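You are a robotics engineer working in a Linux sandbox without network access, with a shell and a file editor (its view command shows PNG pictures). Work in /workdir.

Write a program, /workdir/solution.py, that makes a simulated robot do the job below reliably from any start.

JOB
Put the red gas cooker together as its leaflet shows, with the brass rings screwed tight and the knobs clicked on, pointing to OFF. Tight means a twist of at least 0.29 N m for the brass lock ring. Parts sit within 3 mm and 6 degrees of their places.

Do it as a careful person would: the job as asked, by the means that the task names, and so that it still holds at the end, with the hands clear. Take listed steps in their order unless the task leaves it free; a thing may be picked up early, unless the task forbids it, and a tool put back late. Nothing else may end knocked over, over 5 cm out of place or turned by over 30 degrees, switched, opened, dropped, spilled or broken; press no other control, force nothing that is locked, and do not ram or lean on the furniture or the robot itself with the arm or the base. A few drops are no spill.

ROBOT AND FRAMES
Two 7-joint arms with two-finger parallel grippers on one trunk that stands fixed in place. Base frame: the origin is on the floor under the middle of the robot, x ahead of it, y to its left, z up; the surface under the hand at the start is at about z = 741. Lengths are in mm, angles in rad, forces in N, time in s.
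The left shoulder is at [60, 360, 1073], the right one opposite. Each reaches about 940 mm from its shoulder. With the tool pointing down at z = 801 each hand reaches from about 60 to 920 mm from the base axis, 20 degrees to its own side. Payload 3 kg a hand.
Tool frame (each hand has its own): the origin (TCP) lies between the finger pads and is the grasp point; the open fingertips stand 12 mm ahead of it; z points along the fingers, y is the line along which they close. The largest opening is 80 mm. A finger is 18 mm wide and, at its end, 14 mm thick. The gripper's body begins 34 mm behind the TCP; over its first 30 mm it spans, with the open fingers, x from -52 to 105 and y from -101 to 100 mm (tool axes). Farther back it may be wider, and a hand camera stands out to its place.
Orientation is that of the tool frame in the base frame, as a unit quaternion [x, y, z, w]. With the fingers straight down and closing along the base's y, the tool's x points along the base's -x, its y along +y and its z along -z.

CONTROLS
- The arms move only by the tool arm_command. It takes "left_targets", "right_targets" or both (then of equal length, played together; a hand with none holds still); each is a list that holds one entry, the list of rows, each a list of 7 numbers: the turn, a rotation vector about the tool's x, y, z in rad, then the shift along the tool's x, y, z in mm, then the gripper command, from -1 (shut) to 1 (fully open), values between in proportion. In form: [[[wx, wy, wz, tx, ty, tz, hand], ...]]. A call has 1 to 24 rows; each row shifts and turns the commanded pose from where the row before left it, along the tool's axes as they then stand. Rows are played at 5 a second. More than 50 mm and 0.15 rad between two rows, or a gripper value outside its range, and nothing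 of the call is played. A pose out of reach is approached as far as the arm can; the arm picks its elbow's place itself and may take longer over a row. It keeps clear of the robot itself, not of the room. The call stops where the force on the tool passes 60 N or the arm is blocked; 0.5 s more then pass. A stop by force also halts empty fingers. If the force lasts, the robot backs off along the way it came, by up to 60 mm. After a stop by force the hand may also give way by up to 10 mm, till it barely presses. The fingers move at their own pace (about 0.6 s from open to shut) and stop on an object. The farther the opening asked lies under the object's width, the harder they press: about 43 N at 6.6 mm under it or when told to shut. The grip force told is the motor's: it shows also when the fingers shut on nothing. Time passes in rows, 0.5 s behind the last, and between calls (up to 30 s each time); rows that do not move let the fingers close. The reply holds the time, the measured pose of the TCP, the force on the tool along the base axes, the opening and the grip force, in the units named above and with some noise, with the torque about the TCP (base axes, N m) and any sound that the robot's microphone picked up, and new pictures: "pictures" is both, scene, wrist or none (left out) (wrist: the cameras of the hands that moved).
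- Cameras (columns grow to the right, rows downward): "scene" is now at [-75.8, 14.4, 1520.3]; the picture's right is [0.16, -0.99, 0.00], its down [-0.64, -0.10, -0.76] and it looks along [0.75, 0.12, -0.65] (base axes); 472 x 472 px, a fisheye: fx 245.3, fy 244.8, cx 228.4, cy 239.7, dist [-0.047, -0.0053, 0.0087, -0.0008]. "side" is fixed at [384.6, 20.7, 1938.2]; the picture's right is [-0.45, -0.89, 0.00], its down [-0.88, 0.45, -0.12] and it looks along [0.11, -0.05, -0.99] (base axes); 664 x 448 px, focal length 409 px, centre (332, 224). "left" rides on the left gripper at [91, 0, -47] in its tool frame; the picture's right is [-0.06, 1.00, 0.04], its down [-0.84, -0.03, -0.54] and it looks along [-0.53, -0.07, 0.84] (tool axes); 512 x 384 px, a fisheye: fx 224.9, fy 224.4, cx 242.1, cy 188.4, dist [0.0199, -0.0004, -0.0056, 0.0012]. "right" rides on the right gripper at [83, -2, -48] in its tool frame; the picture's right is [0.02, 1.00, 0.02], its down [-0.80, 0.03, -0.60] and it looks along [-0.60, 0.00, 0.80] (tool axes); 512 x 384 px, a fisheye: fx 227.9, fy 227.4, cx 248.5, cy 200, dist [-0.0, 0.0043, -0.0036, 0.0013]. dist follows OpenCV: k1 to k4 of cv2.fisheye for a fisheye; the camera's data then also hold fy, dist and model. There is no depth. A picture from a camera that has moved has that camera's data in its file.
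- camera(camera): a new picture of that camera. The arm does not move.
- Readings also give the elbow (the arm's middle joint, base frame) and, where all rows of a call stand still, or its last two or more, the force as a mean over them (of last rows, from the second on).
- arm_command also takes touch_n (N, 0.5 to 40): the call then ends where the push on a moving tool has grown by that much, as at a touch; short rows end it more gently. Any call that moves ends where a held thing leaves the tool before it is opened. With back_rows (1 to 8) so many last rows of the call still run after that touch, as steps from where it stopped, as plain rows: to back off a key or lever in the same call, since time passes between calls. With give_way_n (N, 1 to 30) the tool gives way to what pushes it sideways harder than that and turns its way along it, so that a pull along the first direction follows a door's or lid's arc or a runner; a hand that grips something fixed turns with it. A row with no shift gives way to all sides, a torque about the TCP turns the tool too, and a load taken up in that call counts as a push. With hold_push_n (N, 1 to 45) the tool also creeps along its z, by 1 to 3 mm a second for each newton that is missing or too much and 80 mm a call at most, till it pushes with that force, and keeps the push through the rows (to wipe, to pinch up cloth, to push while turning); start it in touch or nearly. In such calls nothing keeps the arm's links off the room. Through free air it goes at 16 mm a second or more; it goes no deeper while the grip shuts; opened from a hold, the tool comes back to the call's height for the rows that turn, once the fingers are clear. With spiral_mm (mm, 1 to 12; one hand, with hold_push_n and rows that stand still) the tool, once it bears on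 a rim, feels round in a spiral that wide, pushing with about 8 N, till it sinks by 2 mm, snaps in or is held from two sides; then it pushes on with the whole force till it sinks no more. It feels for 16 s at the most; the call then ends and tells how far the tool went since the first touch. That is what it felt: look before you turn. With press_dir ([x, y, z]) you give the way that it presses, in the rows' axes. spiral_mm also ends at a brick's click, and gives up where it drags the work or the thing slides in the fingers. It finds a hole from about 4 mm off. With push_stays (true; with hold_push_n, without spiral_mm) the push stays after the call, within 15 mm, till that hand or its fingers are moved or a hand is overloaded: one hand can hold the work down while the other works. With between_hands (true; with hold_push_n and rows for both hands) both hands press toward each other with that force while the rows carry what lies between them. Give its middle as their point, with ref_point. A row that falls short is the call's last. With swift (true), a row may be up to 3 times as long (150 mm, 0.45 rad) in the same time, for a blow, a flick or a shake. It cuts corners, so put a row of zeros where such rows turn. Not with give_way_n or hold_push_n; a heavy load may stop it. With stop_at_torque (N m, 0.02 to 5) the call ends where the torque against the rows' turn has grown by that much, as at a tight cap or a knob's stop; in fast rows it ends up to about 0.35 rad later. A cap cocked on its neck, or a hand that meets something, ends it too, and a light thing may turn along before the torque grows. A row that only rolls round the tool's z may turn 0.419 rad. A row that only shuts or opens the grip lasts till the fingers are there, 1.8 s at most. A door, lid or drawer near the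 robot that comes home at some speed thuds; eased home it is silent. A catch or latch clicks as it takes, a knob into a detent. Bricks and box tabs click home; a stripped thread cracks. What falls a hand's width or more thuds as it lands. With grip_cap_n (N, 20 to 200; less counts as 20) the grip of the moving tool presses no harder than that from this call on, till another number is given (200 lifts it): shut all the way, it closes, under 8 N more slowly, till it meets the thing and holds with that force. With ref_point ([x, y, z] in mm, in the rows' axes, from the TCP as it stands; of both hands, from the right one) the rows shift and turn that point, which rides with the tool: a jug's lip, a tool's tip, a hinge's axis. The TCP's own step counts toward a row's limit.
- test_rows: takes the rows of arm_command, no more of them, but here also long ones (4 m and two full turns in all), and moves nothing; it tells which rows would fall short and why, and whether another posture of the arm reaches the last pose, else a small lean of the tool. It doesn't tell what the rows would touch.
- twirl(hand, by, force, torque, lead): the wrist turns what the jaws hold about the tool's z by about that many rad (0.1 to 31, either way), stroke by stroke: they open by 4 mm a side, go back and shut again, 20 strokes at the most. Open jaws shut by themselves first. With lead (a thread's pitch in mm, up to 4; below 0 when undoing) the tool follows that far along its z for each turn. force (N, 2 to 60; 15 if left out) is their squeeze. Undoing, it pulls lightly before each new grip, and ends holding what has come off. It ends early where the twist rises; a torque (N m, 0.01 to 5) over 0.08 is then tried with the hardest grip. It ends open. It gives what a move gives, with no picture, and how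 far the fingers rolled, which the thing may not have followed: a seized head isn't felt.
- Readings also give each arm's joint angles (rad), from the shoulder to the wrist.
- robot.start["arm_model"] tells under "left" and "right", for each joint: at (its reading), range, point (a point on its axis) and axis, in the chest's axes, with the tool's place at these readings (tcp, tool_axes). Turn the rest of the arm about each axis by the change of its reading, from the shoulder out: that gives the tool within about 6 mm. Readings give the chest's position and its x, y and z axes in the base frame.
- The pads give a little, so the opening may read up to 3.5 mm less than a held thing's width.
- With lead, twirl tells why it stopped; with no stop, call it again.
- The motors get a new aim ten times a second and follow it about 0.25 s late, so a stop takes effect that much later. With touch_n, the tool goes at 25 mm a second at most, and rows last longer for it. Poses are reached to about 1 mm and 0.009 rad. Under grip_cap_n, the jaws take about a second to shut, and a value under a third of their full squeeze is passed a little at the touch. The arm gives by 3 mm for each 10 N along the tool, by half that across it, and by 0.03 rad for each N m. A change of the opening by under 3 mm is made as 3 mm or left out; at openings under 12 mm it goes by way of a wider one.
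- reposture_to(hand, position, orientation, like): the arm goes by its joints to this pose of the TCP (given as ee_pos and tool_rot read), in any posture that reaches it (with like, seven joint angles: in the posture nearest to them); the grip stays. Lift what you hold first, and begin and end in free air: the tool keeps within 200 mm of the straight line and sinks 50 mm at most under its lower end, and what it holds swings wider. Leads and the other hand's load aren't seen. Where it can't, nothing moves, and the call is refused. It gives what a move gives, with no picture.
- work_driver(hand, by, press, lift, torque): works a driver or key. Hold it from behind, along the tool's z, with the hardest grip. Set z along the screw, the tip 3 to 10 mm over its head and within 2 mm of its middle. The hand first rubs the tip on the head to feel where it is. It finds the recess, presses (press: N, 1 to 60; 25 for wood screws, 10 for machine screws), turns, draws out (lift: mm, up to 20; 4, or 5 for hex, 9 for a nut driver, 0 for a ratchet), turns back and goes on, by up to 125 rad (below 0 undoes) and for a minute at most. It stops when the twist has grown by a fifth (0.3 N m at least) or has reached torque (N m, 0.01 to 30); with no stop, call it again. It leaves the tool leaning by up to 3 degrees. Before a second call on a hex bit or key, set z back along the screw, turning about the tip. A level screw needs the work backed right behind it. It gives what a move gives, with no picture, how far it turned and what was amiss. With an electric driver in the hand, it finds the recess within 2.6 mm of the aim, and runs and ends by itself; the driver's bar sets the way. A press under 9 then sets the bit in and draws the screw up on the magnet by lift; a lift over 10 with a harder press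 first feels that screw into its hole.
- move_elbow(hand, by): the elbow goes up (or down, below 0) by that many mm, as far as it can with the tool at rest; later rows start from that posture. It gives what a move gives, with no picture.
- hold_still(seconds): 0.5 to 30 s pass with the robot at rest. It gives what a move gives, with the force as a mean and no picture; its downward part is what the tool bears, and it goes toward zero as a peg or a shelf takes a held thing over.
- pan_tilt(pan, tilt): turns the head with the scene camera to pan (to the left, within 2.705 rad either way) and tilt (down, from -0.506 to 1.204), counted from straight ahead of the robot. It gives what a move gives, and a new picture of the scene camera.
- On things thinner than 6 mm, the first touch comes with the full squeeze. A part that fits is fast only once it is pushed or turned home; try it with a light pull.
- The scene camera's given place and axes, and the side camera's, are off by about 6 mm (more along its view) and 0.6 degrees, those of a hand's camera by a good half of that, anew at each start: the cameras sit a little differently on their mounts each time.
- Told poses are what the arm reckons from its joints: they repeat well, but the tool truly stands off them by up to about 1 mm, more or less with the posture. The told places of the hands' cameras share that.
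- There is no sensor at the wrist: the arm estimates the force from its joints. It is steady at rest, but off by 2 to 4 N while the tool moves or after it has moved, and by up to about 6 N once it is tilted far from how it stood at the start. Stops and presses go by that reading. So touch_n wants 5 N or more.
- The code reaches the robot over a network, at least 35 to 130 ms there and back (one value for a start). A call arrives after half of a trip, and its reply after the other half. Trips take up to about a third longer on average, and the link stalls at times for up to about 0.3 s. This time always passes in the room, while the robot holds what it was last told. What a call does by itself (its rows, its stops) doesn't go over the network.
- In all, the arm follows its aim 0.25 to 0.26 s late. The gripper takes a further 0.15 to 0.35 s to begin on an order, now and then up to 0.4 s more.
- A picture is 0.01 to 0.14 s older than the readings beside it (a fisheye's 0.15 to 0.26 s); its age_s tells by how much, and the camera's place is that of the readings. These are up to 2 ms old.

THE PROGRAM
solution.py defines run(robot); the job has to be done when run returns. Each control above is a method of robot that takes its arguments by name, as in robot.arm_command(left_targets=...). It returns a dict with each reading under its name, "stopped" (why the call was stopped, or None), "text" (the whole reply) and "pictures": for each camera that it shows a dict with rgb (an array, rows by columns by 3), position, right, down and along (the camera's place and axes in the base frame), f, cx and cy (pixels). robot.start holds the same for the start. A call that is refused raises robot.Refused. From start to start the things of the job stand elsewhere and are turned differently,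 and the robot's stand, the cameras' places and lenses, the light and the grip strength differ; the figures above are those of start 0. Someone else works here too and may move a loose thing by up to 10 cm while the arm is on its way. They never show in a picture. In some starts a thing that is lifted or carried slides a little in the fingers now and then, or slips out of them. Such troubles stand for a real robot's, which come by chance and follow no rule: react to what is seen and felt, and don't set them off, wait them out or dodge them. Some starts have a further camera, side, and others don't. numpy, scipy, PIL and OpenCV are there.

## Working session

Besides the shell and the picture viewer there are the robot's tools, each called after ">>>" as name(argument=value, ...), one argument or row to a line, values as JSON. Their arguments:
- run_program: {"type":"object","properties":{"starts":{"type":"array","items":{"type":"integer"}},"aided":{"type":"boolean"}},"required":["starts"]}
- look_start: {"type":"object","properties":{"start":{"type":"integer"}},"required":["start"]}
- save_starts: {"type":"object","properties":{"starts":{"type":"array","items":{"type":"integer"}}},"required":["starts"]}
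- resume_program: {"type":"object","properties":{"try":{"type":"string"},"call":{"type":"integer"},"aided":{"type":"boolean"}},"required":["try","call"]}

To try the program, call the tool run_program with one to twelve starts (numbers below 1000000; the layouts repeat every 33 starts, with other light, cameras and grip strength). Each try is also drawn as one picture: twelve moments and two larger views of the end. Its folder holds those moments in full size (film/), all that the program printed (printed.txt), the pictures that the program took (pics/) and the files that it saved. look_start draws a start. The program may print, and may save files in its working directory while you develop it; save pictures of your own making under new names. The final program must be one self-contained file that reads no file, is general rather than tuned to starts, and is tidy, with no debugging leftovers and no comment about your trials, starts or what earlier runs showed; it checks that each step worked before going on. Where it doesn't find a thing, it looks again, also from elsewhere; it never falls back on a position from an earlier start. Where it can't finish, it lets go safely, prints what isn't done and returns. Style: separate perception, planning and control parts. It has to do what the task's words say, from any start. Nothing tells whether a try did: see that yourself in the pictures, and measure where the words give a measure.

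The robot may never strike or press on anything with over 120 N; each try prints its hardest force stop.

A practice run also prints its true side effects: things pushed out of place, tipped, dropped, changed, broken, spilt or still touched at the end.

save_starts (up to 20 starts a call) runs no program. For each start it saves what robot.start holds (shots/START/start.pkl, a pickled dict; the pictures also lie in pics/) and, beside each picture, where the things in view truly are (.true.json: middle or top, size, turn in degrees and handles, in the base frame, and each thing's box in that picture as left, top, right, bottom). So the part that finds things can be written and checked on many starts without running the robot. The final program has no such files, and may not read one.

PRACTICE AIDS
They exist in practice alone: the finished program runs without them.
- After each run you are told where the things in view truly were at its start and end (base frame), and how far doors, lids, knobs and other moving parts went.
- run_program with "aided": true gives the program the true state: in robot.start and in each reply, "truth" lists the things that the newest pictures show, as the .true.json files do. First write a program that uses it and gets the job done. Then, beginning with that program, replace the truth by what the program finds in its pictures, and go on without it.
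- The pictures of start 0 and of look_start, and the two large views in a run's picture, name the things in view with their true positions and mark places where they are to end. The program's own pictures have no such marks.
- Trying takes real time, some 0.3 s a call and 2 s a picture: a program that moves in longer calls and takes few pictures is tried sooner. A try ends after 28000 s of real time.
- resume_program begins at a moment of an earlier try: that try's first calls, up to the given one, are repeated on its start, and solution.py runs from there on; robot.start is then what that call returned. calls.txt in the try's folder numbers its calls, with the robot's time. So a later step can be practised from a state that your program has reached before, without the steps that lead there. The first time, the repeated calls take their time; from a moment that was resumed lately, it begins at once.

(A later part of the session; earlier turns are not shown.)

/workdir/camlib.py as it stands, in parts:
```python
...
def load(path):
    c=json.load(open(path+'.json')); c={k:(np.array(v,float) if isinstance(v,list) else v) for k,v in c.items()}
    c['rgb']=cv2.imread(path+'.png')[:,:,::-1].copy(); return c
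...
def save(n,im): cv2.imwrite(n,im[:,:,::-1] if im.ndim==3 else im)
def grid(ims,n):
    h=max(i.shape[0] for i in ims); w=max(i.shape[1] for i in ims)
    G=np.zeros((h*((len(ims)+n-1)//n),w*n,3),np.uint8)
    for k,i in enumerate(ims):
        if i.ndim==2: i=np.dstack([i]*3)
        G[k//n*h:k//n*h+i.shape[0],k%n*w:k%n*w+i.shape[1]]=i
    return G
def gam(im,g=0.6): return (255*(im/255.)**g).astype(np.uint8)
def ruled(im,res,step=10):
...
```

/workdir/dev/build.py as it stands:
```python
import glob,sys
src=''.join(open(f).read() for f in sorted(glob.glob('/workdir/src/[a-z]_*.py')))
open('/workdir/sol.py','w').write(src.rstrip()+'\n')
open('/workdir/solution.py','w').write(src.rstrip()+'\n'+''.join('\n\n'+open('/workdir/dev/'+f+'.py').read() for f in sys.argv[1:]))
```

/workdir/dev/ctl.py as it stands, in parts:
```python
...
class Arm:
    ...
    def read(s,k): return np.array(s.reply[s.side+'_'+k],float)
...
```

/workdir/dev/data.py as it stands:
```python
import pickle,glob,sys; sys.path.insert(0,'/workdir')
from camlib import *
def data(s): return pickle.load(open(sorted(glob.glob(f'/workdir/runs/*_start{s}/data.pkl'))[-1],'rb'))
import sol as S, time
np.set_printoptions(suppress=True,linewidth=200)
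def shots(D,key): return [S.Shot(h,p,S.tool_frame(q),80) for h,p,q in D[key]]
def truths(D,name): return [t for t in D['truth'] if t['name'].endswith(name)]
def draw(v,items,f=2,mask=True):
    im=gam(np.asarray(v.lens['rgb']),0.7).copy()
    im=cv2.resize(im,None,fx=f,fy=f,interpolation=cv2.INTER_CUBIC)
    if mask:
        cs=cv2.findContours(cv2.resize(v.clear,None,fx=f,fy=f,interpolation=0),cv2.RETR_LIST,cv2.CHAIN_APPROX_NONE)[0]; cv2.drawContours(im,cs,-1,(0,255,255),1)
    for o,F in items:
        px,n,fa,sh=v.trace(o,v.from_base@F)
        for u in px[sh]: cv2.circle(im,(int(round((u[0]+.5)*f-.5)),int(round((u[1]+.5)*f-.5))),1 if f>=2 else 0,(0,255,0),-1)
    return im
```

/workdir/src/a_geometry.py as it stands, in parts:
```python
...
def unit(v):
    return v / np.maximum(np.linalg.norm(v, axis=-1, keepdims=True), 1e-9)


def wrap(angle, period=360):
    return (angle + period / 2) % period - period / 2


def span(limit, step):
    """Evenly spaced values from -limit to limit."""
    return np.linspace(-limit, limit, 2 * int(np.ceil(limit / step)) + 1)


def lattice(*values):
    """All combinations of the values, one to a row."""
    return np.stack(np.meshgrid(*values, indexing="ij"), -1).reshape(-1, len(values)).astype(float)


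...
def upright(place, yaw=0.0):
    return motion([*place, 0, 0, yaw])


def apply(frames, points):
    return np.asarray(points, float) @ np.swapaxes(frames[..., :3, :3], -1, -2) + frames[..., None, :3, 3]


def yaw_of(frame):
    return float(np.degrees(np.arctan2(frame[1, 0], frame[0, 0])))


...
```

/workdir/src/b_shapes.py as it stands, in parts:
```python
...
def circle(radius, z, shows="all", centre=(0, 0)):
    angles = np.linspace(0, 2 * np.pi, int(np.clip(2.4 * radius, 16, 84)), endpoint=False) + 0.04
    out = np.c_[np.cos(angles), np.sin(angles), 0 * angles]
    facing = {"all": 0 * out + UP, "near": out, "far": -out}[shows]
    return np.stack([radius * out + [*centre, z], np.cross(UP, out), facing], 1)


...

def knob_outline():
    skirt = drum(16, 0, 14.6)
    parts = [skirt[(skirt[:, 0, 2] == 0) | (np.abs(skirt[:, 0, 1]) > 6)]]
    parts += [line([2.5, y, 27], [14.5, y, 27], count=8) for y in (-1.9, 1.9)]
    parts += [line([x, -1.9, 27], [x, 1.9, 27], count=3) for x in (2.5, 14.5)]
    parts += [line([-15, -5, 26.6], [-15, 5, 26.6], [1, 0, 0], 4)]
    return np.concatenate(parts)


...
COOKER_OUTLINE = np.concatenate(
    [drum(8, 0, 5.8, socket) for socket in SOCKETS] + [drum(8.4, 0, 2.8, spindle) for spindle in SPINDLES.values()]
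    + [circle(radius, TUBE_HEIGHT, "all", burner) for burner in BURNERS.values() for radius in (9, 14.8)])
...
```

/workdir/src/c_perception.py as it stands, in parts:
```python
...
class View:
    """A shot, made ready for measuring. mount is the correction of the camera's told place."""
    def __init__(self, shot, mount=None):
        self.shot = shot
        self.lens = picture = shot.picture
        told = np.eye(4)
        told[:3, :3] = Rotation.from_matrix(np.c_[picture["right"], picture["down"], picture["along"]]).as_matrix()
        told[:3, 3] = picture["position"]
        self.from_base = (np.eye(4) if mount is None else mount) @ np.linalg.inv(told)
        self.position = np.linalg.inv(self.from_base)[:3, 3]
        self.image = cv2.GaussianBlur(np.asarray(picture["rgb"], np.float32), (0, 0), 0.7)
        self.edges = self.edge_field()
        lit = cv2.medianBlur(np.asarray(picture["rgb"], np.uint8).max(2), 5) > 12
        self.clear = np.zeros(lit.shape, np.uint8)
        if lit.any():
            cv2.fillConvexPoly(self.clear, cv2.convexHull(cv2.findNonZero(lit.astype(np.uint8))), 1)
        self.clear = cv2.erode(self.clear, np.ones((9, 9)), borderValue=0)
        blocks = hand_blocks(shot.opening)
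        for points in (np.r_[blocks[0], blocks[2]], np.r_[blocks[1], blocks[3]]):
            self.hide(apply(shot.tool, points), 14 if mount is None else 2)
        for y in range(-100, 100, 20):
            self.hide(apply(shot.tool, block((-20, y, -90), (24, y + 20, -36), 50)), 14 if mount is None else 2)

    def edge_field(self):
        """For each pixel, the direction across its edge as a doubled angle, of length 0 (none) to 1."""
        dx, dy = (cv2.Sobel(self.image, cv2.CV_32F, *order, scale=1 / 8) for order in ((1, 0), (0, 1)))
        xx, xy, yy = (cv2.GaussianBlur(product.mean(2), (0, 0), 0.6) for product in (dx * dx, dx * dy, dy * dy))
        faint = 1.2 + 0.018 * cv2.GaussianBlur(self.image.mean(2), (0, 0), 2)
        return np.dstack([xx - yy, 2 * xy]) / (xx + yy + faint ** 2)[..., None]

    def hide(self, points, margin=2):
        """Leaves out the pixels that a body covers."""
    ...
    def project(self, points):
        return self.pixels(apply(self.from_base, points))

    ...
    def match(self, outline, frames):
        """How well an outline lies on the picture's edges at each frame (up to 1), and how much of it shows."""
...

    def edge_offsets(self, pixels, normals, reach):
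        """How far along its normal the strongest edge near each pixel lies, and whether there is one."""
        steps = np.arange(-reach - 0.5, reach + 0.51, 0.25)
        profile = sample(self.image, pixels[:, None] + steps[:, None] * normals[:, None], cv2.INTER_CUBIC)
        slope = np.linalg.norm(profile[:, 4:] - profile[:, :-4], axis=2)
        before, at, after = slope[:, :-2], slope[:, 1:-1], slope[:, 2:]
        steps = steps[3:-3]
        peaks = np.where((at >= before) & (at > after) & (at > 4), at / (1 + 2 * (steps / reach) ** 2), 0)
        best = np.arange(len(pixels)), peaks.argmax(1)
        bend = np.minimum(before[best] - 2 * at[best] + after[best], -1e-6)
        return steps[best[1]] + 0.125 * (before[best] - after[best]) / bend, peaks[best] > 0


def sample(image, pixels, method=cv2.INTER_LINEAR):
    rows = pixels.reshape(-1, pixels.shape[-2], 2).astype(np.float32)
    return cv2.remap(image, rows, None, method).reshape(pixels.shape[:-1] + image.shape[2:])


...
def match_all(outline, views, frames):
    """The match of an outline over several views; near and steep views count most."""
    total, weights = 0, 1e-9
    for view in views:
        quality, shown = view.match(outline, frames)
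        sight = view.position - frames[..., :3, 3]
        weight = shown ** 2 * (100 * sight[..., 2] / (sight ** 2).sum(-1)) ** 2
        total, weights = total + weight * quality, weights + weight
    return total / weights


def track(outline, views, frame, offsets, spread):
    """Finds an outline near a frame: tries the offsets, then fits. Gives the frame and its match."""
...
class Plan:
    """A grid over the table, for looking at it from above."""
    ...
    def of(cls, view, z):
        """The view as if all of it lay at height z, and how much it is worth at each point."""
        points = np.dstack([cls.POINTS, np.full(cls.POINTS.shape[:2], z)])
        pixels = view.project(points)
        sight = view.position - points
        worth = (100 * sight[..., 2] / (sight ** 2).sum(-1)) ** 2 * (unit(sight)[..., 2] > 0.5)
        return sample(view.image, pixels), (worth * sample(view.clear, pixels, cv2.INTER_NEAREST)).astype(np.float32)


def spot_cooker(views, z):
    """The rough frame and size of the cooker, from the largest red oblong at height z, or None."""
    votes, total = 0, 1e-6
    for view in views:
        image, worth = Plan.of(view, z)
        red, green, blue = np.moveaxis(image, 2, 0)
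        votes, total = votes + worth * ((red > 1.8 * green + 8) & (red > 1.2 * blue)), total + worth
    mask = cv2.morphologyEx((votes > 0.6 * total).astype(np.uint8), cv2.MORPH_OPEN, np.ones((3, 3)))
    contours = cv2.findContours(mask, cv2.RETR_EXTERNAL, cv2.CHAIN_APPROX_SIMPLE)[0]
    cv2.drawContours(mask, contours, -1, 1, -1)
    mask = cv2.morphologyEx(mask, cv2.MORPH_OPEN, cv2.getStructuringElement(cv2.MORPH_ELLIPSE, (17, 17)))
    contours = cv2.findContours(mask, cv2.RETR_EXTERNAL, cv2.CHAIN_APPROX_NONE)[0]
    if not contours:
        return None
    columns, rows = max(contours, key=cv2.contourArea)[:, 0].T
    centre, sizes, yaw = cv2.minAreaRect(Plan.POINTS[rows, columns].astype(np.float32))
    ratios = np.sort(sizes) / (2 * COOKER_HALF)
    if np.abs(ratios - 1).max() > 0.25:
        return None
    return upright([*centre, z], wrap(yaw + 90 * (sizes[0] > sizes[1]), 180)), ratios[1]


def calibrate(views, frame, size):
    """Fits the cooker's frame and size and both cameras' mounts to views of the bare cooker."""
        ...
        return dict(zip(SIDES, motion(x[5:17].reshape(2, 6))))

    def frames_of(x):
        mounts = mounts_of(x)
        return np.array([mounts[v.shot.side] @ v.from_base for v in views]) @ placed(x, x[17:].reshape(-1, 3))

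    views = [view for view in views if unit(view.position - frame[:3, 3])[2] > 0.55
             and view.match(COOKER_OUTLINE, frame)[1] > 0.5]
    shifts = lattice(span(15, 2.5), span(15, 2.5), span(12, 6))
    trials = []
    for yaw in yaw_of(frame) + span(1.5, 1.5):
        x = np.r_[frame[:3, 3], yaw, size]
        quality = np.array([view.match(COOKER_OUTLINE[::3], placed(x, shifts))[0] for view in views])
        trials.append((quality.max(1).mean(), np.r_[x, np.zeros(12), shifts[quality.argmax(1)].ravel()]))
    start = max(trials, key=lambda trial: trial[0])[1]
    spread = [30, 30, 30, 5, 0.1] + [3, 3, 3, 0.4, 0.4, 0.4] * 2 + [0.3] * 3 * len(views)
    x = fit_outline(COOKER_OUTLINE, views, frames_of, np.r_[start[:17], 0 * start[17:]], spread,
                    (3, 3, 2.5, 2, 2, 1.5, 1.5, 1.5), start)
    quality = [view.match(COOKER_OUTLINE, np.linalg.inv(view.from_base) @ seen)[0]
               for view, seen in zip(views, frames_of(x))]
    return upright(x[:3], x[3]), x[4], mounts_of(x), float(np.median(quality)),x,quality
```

View /workdir/v/a.png

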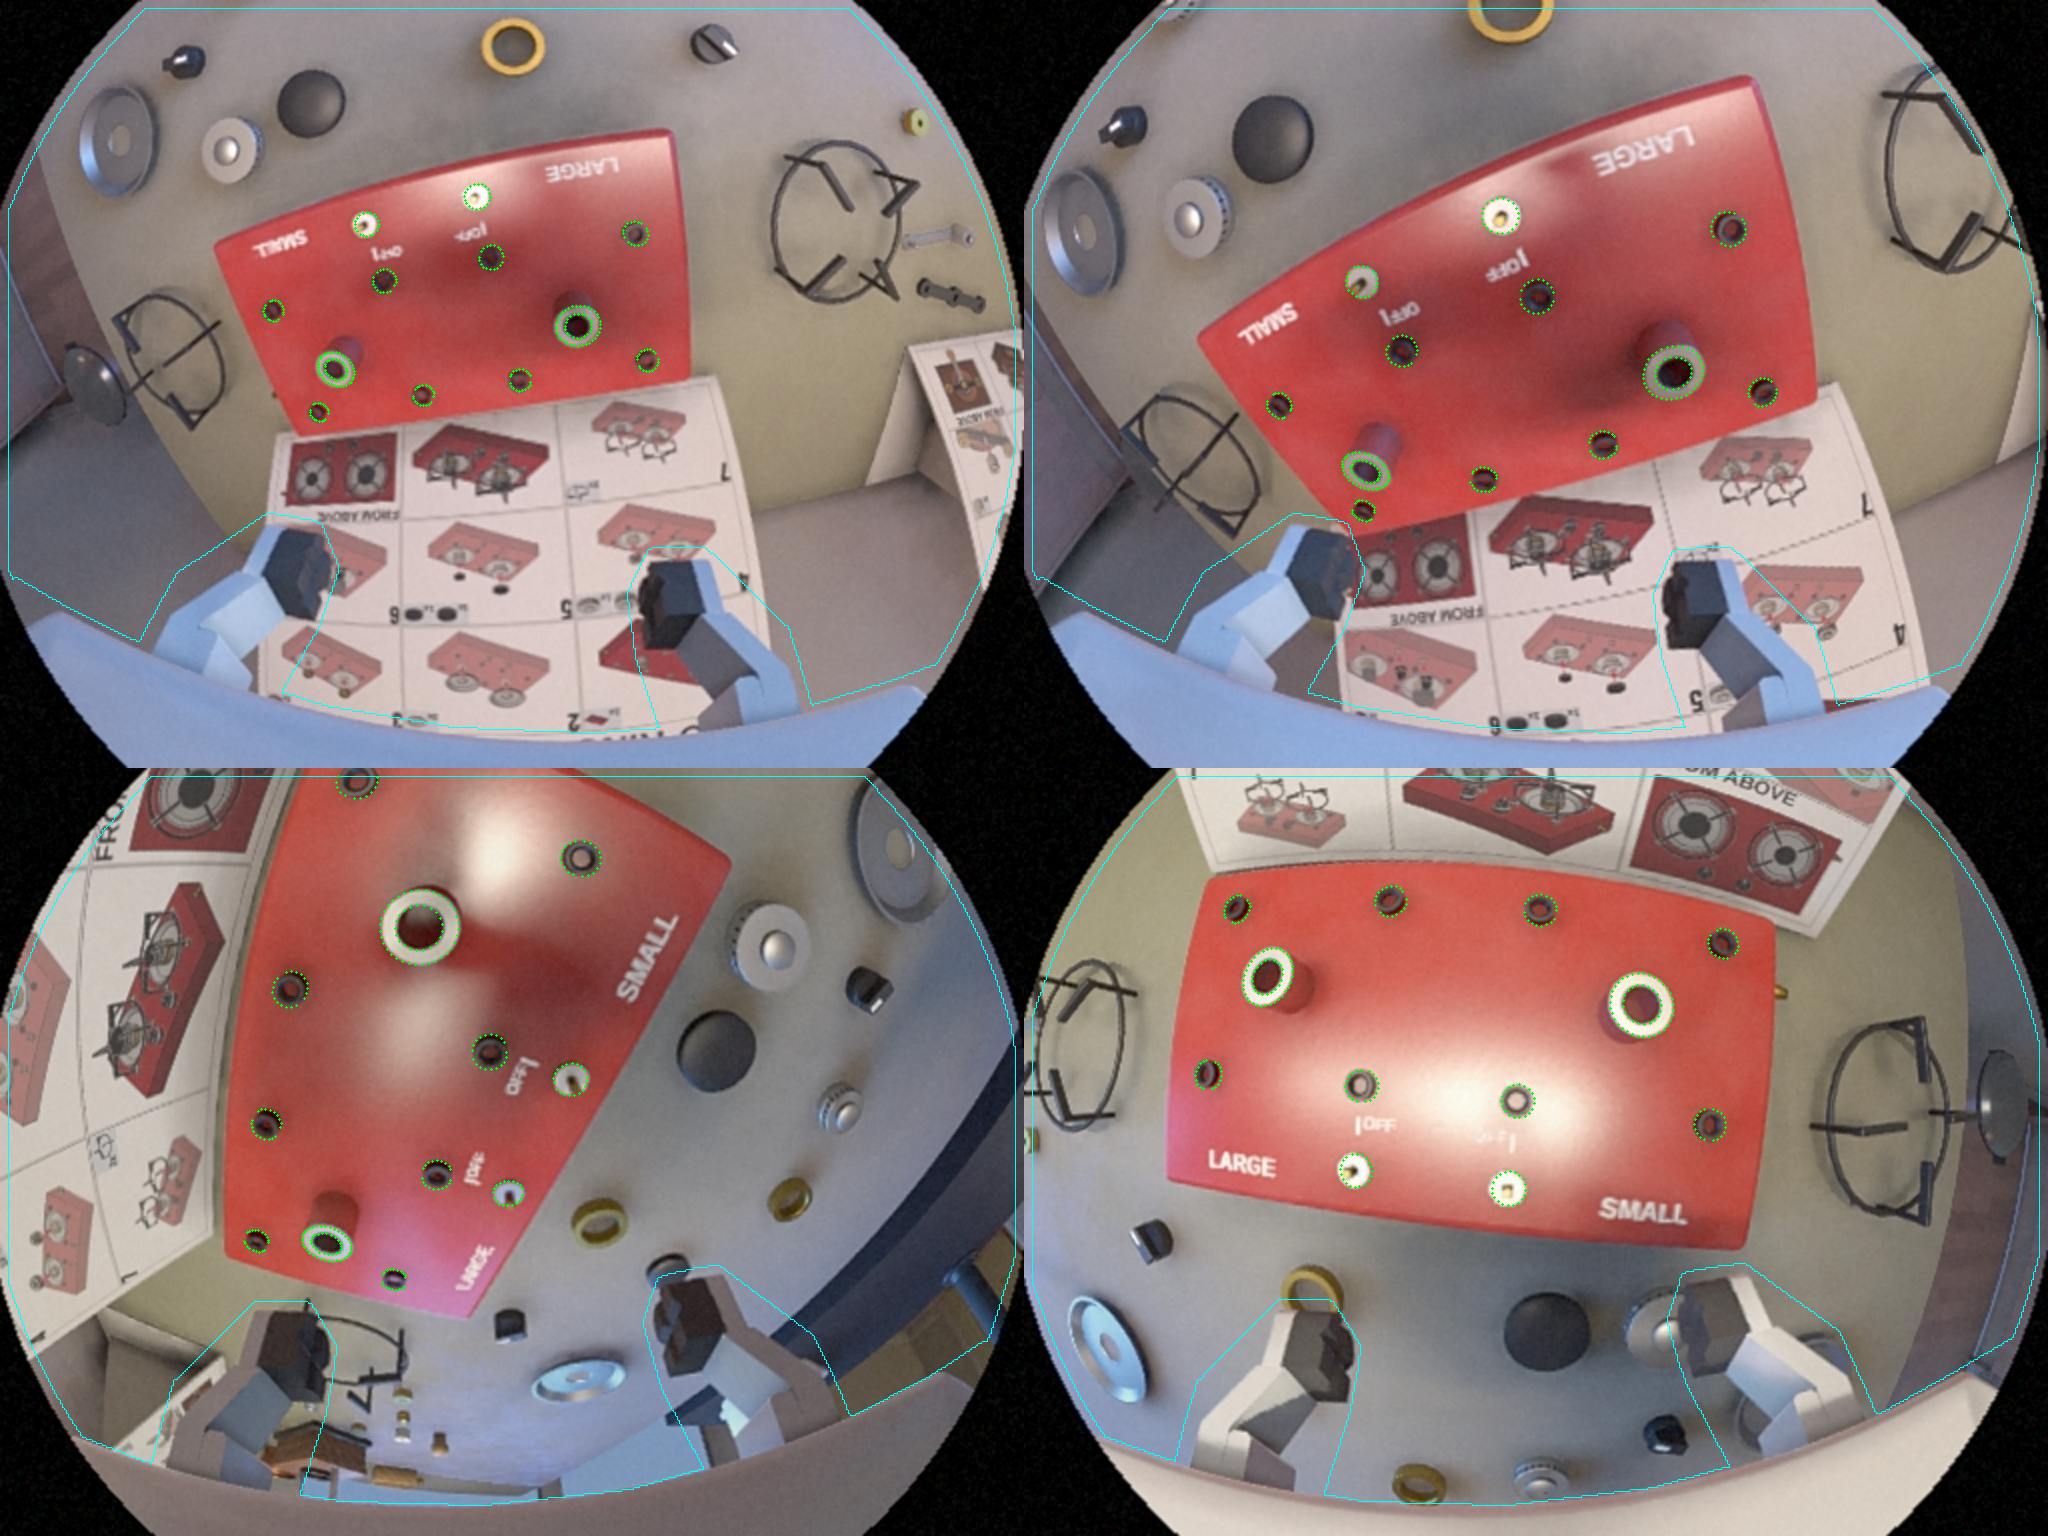

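```bash
cd /workdir && python - <<'E'
p='src/c_perception.py'; s=open(p).read()
s=s.replace('''    return upright([*centre, z], wrap(yaw + 90 * (sizes[0] > sizes[1]), 180)), ratios[1]
''','''    frame, size = upright([*centre, z], wrap(yaw + 90 * (sizes[0] > sizes[1]), 180)), ratios[1]
    outline = sized(COOKER_OUTLINE, size)
    offsets = lattice(span(27, 3), span(18, 3), span(14, 7), [0], [0], span(4.5, 1.5))
    for view in sorted(views, key=lambda view: -view.worth(outline, frame))[:3]:
        found, quality = track(outline, [view], frame, offsets, [20, 20, 20, 0.3, 0.3, 4])
        if quality > 0.5:
            return upright([*found[:2, 3], z], yaw_of(found)), size
    return None
''')
s=s.replace('''    def edge_offsets(self''','''    def worth(self, outline, frame):
        return self.match(outline, frame)[1] ** 2 * self.nearness(frame[:3, 3])

    def nearness(self, points):
        """A weight that favours points seen from near by and from above."""
        sight = self.position - points
        return (100 * sight[..., 2] / (sight ** 2).sum(-1)) ** 2

    def edge_offsets(self''')
s=s.replace('''        sight = view.position - frames[..., :3, 3]
        weight = shown ** 2 * (100 * sight[..., 2] / (sight ** 2).sum(-1)) ** 2
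''','''        weight = shown ** 2 * view.nearness(frames[..., :3, 3])
''')
s=s.replace('''        sight = view.position - points
        worth = (100 * sight[..., 2] / (sight ** 2).sum(-1)) ** 2 * (unit(sight)[..., 2] > 0.5)
''','''        worth = view.nearness(points) * (unit(view.position - points)[..., 2] > 0.5)
''')
s=s.replace("span(15, 2.5), span(15, 2.5), span(12, 6))","span(15, 2.5), span(15, 2.5), span(18, 6))")
s=s.replace("span(1.5, 1.5):","span(1, 1):").replace("spread = [30, 30, 30, 5, 0.1] + [3, 3, 3,","spread = [30, 30, 0.3, 5, 0.1] + [3, 3, 5,")
s+='''def rim_maps(views, table, size, kinds):
    """For each kind of part, how well its circles show at each point of the plan."""
    maps = {}
    for height, group in itertools.groupby(sorted(kinds, key=lambda kind: kind.rims), lambda kind: kind.rims[0]):
        edges, total = 0, 1e-4
        for view in views:
            image, worth = Plan.of(view, table + size * height)
            worth = cv2.erode(worth, np.ones((3, 3)))[..., None]
            edges, total = edges + worth * edge_field(image, 2), total + worth
        for kind in group:
            reach = int(size * kind.radius / Plan.STEP) + 4
            rows, columns = Plan.STEP * np.mgrid[-reach:reach + 1, -reach:reach + 1]
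            rim = sum(np.exp(-((np.hypot(rows, columns) - size * radius) / 2) ** 2) for radius in kind.rims[1:])
            doubled = 2 * np.arctan2(rows, columns)
            maps[kind] = sum(cv2.filter2D((edges / total)[..., i], -1, rim * wave(doubled) / rim.sum())
                             for i, wave in enumerate((np.cos, np.sin)))
    return maps


def colour_of(views, kind, size, frame):
    """Whether a part at this frame is brass, black or steel, judged against what lies round it."""
    body = np.concatenate([circle(r * kind.radius, kind.rims[0])[:, 0] for r in (0.8, 0.9)])
    ground = np.concatenate([circle(kind.radius + r, 0)[:, 0] for r in (12, 20)])
    tones, weights = [], []
    for view in views:
        own, around = (np.median(sample(view.image, view.project(apply(frame, size * points))), 0)
                       for points in (body, ground))
        tones.append(np.log((own + 6) / (around + 6)))
        weights.append(view.worth(sized(kind.outline, size), frame) + 1e-9)
    red, green, blue = np.average(tones, 0, np.sqrt(weights))
    return (red + green) / 2 - blue, green


def find_parts(views, table, size, kinds):
    """Possible upright parts on the table as (match, kind, frame), the best first."""
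    found = []
    for kind, strength in rim_maps(views, table, size, kinds).items():
        peaks = np.argwhere((strength == cv2.dilate(strength, np.ones((11, 11)))) & (strength > 0.15))
        outline = sized(kind.outline, size)
        offsets = lattice(span(3, 1.5), span(3, 1.5), [0], [0], [0], turns_of(kind))
        for peak in sorted(map(tuple, peaks), key=lambda peak: -strength[peak])[:6]:
            frame, quality = track(outline, views, upright([*Plan.POINTS[peak], table]), offsets, ON_TABLE)
            found.append((quality, kind, frame, colour_of(views, kind, size, frame), strength[peak]))
    return sorted(found, key=lambda entry: -entry[0])


def turns_of(kind):
    return np.arange(0, kind.period, 200 / kind.radius) if kind.period else [0]


ON_TABLE = [10, 10, 0.3, 0.01, 0.01, 1000]


'''
s=s.replace('''    def edge_field(self):
        """For each pixel, the direction across its edge as a doubled angle, of length 0 (none) to 1."""
        dx, dy = (cv2.Sobel(self.image, cv2.CV_32F, *order, scale=1 / 8) for order in ((1, 0), (0, 1)))
        xx, xy, yy = (cv2.GaussianBlur(product.mean(2), (0, 0), 0.6) for product in (dx * dx, dx * dy, dy * dy))
        faint = 1.2 + 0.018 * cv2.GaussianBlur(self.image.mean(2), (0, 0), 2)
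        return np.dstack([xx - yy, 2 * xy]) / (xx + yy + faint ** 2)[..., None]

''','').replace("self.edges = self.edge_field()","self.edges = edge_field(self.image)")
s=s.replace('''def sample(image''','''def edge_field(image, coarseness=1):
    """For each pixel, the direction across its edge as a doubled angle, of length 0 (no edge) to 1."""
    dx, dy = (cv2.Sobel(image, cv2.CV_32F, *order, scale=1 / 8) for order in ((1, 0), (0, 1)))
    mean = np.full((1, 3), 1 / 3)
    xx, xy, yy = (cv2.GaussianBlur(cv2.transform(p, mean), (0, 0), 0.6) for p in (dx * dx, dx * dy, dy * dy))
    faint = coarseness * (1.2 + 0.018 * cv2.GaussianBlur(cv2.transform(image, mean), (0, 0), 2))
    return np.dstack([xx - yy, 2 * xy]) / (xx + yy + faint ** 2)[..., None]


def sample(image''')
open(p,'w').write(s)
p='src/b_shapes.py'; s=open(p).read()
s=s.replace('''def knob_outline''','''def sized(outline, size):
    return outline * [[size], [1], [1]]


def knob_outline''')
open(p,'w').write(s)
E
cat > dev/t_cal.py <<'E'
from data import *
out={}
for s in map(int,sys.argv[1:]):
    D=data(s); t=truths(D,'gas cooker')[0]; kt=t['size'][0]/380
    T=S.upright(t['centre'],t['yaw']+90); c=S.apply(T,[[0,10*kt,13.2*kt]])[0]
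    t0=time.time(); V=[S.View(x) for x in shots(D,'survey')]; F0,k0=S.spot_cooker(V,797); t1=time.time(); F0[2,3]=c[2]
    V+=[S.View(x) for x in shots(D,'cal')]
    F,k,M,q,x,qq=S.calibrate(V,F0,k0)
    print(s,'rough',(F0[:3,3]-c).round(1),round(S.yaw_of(F0)-S.yaw_of(T),1),round(k0/kt,3),'fine',(F[:3,3]-c).round(1),round(S.yaw_of(F)-S.yaw_of(T),1),round(k/kt,4),'q',round(q,2),round(min(qq),2),len(qq),'shift',np.abs(x[17:]).max().round(2),round(t1-t0,1),round(time.time()-t1,1))
    pickle.dump((F,k,M),open(f'/workdir/dev/cal{s}.pkl','wb'))
E
cat > dev/t_find.py <<'E'
from data import *
R=[]
for s in map(int,sys.argv[1:]):
    D=data(s); F,k,M=pickle.load(open(f'/workdir/dev/cal{s}.pkl','rb')); t0=time.time()
    V=[S.View(x,M[x.side]) for x in shots(D,'survey')]; kinds={kd for kd,_ in S.STEPS}
    found=S.find_parts(V,F[2,3]-56*k,k,kinds); n=0
    for q,kind,fr,col,st in found:
        t=min(truths(D,kind.name),key=lambda t:np.linalg.norm(t['centre'][:2]-fr[:2,3])); e=np.linalg.norm(t['centre'][:2]-fr[:2,3])
        o=min([t for t in D['truth'] if 'centre' in t],key=lambda t:np.linalg.norm(t['centre'][:2]-fr[:2,3])); eo=np.linalg.norm(o['centre'][:2]-fr[:2,3])
        ey=S.wrap(S.yaw_of(fr)-t['yaw']-(90 if kind is S.KNOB else 45),kind.period) if kind.period else 0
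        R.append((s,kind.name,e<5,q,*col,st,e,ey,o['name'],eo,fr[:2,3].round())); n+=e<5
    print(s,n,round(time.time()-t0,1),end='; ')
print()
pickle.dump(R,open('/workdir/dev/find.pkl','wb'))
for name in sorted({r[1] for r in R}):
    A=np.array([r[3:9] for r in R if r[1]==name and r[2]]); print(name,len(A),'min',A.min(0).round(2),'max',A.max(0).round(2))
    seen=set()
    for r in sorted([r for r in R if r[1]==name and not r[2]],key=lambda r:-r[3]):
        key=r[9] if r[10]<25 else 'x'
        if key not in seen and r[3]>0.45: seen.add(key); print('     false',r[0],np.round(r[3:7],2),r[9],round(r[10]),r[11])
E
python dev/build.py; python dev/t_cal.py $(seq 33 44); python dev/t_find.py $(seq 33 44)
```

```text
33 rough [-1.  -2.4  0. ] 0.3 0.985 fine [-0.1  0.2  0. ] 0.4 1.0002 q 0.92 0.79 12 shift 1.14 1.5 3.8
34 rough [-1.1 -1.8  0. ] 0.1 0.993 fine [0.3 0.1 0. ] 0.1 0.9962 q 0.92 0.77 10 shift 0.49 1.3 2.7
35 rough [-9.   4.5  0. ] -0.1 0.988 fine [ 0.6  1.  -0.1] -0.3 1.0012 q 0.92 0.77 12 shift 0.69 1.4 3.4
36 rough [-1.4 -3.7  0. ] 0.5 0.98 fine [ 0.6 -0.1 -0. ] 0.4 1.0003 q 0.92 0.78 10 shift 0.49 1.5 2.8
37 rough [-5.5 -2.7  0. ] -0.6 0.998 fine [0.  0.1 0.1] -0.3 0.9984 q 0.91 0.76 11 shift 1.05 1.3 3.0
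38 rough [2.8 4.7 0. ] -0.0 1.028 fine [0.  0.4 0.2] -0.4 1.0033 q 0.92 0.82 10 shift 1.08 1.2 2.9
39 rough [-2.5  0.2  0. ] -0.4 1.0 fine [ 0.2 -0.3  0.1] -0.1 0.9995 q 0.92 0.81 12 shift 0.82 1.5 3.2
40 rough [-2.   4.3  0. ] -0.3 1.0 fine [-0.3  0.   0.1] -0.1 0.9937 q 0.9 0.77 9 shift 0.5 1.3 2.6
41 rough [-1.9 -1.4  0. ] 0.5 0.989 fine [-0.3 -0.1 -0.3] 0.3 0.9985 q 0.91 0.77 12 shift 0.75 1.3 3.2
42 rough [5.  0.2 0. ] -0.2 0.994 fine [-0.5 -0.2  0. ] -0.3 0.9959 q 0.92 0.76 10 shift 0.55 1.4 2.7
43 rough [-1.1  0.5  0. ] 0.3 0.966 fine [ 0.   0.6 -0.1] 0.3 1.0017 q 0.91 0.73 10 shift 0.9 1.3 2.6
44 rough [ 1.8 -2.3  0. ] -0.4 0.983 fine [ 0.4 -0.7 -0.3] -0.2 1.0024 q 0.92 0.79 11 shift 0.96 1.4 3.2
33 10 10.9; 34 10 10.7; 35 11 10.6; 36 12 10.3; 37 11 10.2; 38 10 10.6; 39 11 10.2; 40 10 10.6; 41 10 10.2; 42 12 10.4; 43 10 10.5; 44 11 11.0; 
drip bowl 24 min [ 0.75 -0.32 -0.41  0.67  0.24  0.  ] max [ 0.95 -0.03 -0.01  0.91  1.42  0.  ]
knob 8 min [ 0.61 -0.17 -1.32  0.58  0.16 -0.2 ] max [ 0.77  0.01 -0.75  0.67  1.81 30.01]
     false 43 [ 0.66  0.28 -0.34  0.84] brass lock ring 1 [502. 216.]
     false 35 [ 0.62 -0.11 -0.84  0.69] small burner cover 4 [454. -16.]
     false 44 [ 0.56 -0.12 -0.54  0.77] drip bowl 1 [430. 366.]
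     false 38 [ 0.52 -0.04  0.11  0.68] small flame spreader 4 [ 482. -289.]
     false 34 [ 0.52  0.7  -0.13  0.75] thumb nut 2 [715. 249.]
     false 38 [ 0.48 -0.08 -0.25  0.65] spice mill 124 [770. 619.]
large burner cover 12 min [ 0.92 -0.13 -1.21  0.82  0.17  0.  ] max [ 0.98 -0.05 -0.76  0.93  1.64  0.  ]
     false 41 [ 0.8  -0.01  0.29  0.65] large flame spreader 1 [598.   4.]
     false 33 [ 0.6   0.33 -0.29  0.59] brass lock ring 7 [406.  71.]
     false 38 [ 0.59 -0.02  0.11  0.54] spice mill 43 [843. 530.]
     false 42 [ 0.58  0.01 -0.34  0.59] small burner cover 8 [415. 174.]
     false 44 [0.47 0.12 0.24 0.46] drip bowl 18 [414. 359.]
large flame spreader 12 min [ 0.73 -0.06 -0.21  0.54  0.16  0.  ] max [0.89 0.09 0.48 0.81 1.49 0.  ]
     false 34 [ 0.67  0.03 -0.65  0.52] large burner cover 1 [ 415. -240.]
     false 33 [ 0.56  0.24 -0.13  0.53] brass lock ring 7 [405.  71.]
     false 35 [ 0.52 -0.13  0.25  0.4 ] nylon spacer 209 [789. 740.]
     false 36 [ 0.46  0.05 -0.23  0.4 ] small burner cover 4 [417. 112.]
lock ring 24 min [ 0.84  0.4  -0.34  0.69  0.03  0.  ] max [0.93 0.92 0.19 0.89 1.82 0.  ]
     false 35 [ 0.8  -0.03 -0.7   0.72] small burner cover 0 [450. -17.]
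     false 33 [0.79 0.02 0.27 0.78] small flame spreader 1 [555. -17.]
     false 37 [ 0.71 -0.12 -0.22  0.53] wooden crank grip 265 [760. 726.]
     false 41 [ 0.57 -0.03 -0.78  0.51] large burner cover 7 [ 498. -332.]
     false 34 [ 0.56  0.16 -0.13  0.52] thumb nut 3 [719. 338.]
     false 43 [0.52 0.   0.32 0.49] large flame spreader 7 [570.  51.]
     false 36 [ 0.51  0.03 -0.26  0.55] cooker knob 2 [480. 242.]
pot stand 24 min [ 0.69 -0.07 -0.36  0.56  0.15 -0.62] max [ 0.78  0.   -0.15  0.76  1.4   0.4 ]
small burner cover 12 min [ 0.92 -0.12 -1.13  0.83  0.45  0.  ] max [ 0.97 -0.01 -0.76  0.91  1.4   0.  ]
     false 39 [ 0.91  0.88 -0.12  0.86] brass lock ring 2 [403. 234.]
     false 38 [ 0.82 -0.1  -0.02  0.67] small flame spreader 1 [ 479. -286.]
     false 43 [ 0.65 -0.14 -0.55  0.5 ] large burner cover 6 [577. -70.]
     false 44 [ 0.53 -0.05  0.42  0.52] large flame spreader 9 [597. -99.]
     false 36 [ 0.52  0.   -0.41  0.58] cooker knob 4 [575. 188.]
     false 34 [ 0.49  0.21 -0.19  0.52] thumb nut 6 [718. 251.]
     false 41 [ 0.46 -0.07 -0.    0.51] mill crank 260 [869. 726.]
small flame spreader 12 min [ 0.68 -0.05 -0.06  0.49  0.06  0.  ] max [0.87 0.14 0.51 0.8  1.41 0.  ]
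     false 44 [0.86 0.61 0.17 0.8 ] brass lock ring 1 [414.  50.]
     false 36 [ 0.7   0.06 -0.76  0.6 ] small burner cover 0 [415. 116.]
     false 37 [ 0.66 -0.16 -0.13  0.55] wooden crank grip 263 [760. 725.]
     false 33 [0.53 0.01 0.23 0.48] large flame spreader 8 [ 557. -165.]
     false 41 [ 0.53 -0.07 -0.77  0.46] large burner cover 8 [ 497. -329.]
```

```bash
cd /workdir && ls src dev && sed -n '/^def rim_maps/,$p' src/c_perception.py | head -5; python - <<'E'
import sys; sys.path.insert(0,'dev')
from data import *
# other things, in the cooker's frame (x back, y left)
rows={}
for s in range(33,45):
    D=data(s); F,k,M=pickle.load(open(f'dev/cal{s}.pkl','rb')); tab=F[2,3]-56*k
    for t in D['truth']:
        if 'centre' not in t: print(t) if s==33 else 0; continue
        p=S.apply(np.linalg.inv(F),[t['centre']])[0]
        rows.setdefault(t['name']+('' if t['name'] not in('round pot stand','drip bowl') else ' L' if p[1]>0 else ' R'),[]).append([p[0],p[1],t['foot_top_z'][1]-tab,*t['size'][:2],S.wrap(t['yaw']+90-S.yaw_of(F)),k*100])
for n,v in sorted(rows.items()): v=np.array(v); print(f'{n:24s}',len(v),v.min(0).round(),v.max(0).round())
E
```

```text
dev:
base.py
build.py
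cal33.pkl
cal34.pkl
cal35.pkl
cal36.pkl
cal37.pkl
cal38.pkl
cal39.pkl
cal40.pkl
cal41.pkl
cal42.pkl
cal43.pkl
cal44.pkl
ctl.py
data.py
exp_bowl.py
find.pkl
measure.py
t_cal.py
t_find.py

src:
a_geometry.py
b_shapes.py
c_perception.py
def rim_maps(views, table, size, kinds):
    """For each kind of part, how well its circles show at each point of the plan."""
    maps = {}
    for height, group in itertools.groupby(sorted(kinds, key=lambda kind: kind.rims), lambda kind: kind.rims[0]):
        edges, total = 0, 1e-4
brass dome               12 [-223.  420.   16.   19.   19. -172.   93.] [-111.  507.   18.   21.   21.  171.  107.]
brass lock ring          24 [-366. -256.   13.   42.   42. -167.   93.] [-137.  264.   15.   48.   48.  177.  107.]
cooker knob              24 [-388. -322.   25.   30.   30. -175.   93.] [-115.  224.   28.   34.   34.  173.  107.]
drip bowl L              12 [-302.  238.   13.  110.  110. -160.   93.] [-101.  404.   15.  126.  126.  153.  107.]
drip bowl R              12 [-293. -370.   13.  110.  110. -173.   93.] [ -50. -251.   15.  126.  126.  177.  107.]
gas cooker               12 [ -1. -11.  80. 354. 186.  -0.  93.] [  1.  -9.  91. 405. 213.   0. 107.]
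gas cooker leaflet       12 [205. -57. 249. 394. 181.  -5.  93.] [236.  35. 280. 443. 203.   6. 107.]
iron bridge              5 [ 18. 456.   8. 128.  22. -15.  95.] [ 92. 505.   9. 137.  24.  17. 107.]
large burner cover       12 [-349. -312.   11.   54.   54. -161.   93.] [-164.  142.   13.   62.   62.  164.  107.]
large flame spreader     12 [-392. -161.   21.   54.   54. -158.   93.] [-157.  221.   24.   62.   62.  173.  107.]
mill crank               10 [-111.  439.   22.   93.   20.  -32.   93.] [ 61. 496.  25. 106.  23.  18. 107.]
nylon spacer             5 [-190.  487.   18.   22.   22.  -60.   94.] [-117.  593.   20.   25.   25.   22.  106.]
round pot stand L        12 [ -61.  259.   59.  139.  139. -108.   93.] [142. 342.  66. 159. 159. 179. 107.]
round pot stand R        12 [ -49. -395.   59.  139.  139. -155.   93.] [ 168. -301.   66.  159.  159.  154.  107.]
small burner cover       12 [-352. -251.   11.   40.   40.  -86.   93.] [-180.  190.   13.   46.   46.  166.  107.]
small flame spreader     12 [-336. -287.   21.   40.   40.  -95.   93.] [-59. 242.  24.  46.  46. 129. 107.]
spice mill               2 [-20. 652. 153. 153. 121.   8.  94.] [ 37. 693. 161. 161. 127.  32. 106.]
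thumb nut                17 [-189.  393.   13.   25.   25. -174.   93.] [-18. 583.  16.  29.  29. 176. 107.]
wooden crank grip        12 [-303.  455.   37.   27.   27. -178.   93.] [-147.  560.   42.   31.   31.  179.  107.]
```

```bash
cd /workdir && python - <<'E'
import sys; sys.path.insert(0,'dev')
from data import *
ims=[]
for s in (33,36,41,44):
    D=data(s); F,k,M=pickle.load(open(f'dev/cal{s}.pkl','rb')); tab=F[2,3]-56*k
    t=truths(D,'gas cooker leaflet')[0]; print(t['size'],np.array(t['size'])/t['size'][0]*420,k)
    T=S.upright(t['centre'],t['yaw']+90); w,d,h=t['size']; up=S.unit(T[:3,:3]@[d,0,h]); r=-T[:3,1]; res=w/420
    x=shots(D,'survey')[6]; v=S.View(x,M[x.side])
    j,i=np.meshgrid(np.arange(500)-250,np.arange(400)-200); P=T[:3,3]+res*(j[...,None]*r-i[...,None]*up)
    ims.append(ruled(gam(S.sample(v.lens['rgb'],v.project(P))),1,50))
save('v/a.png',grid(ims,2))
E
```

```text
[432.0, 198.0, 273.0] [420.         192.5        265.41666667] 0.9317450303069659
[394.0, 181.0, 249.0] [420.         192.94416244 265.43147208] 0.9581670525999165
[443.0, 203.0, 280.0] [420.         192.46049661 265.46275395] 1.0169111786828413
[437.0, 201.0, 276.0] [420.         193.18077803 265.26315789] 0.9522641815924724
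```

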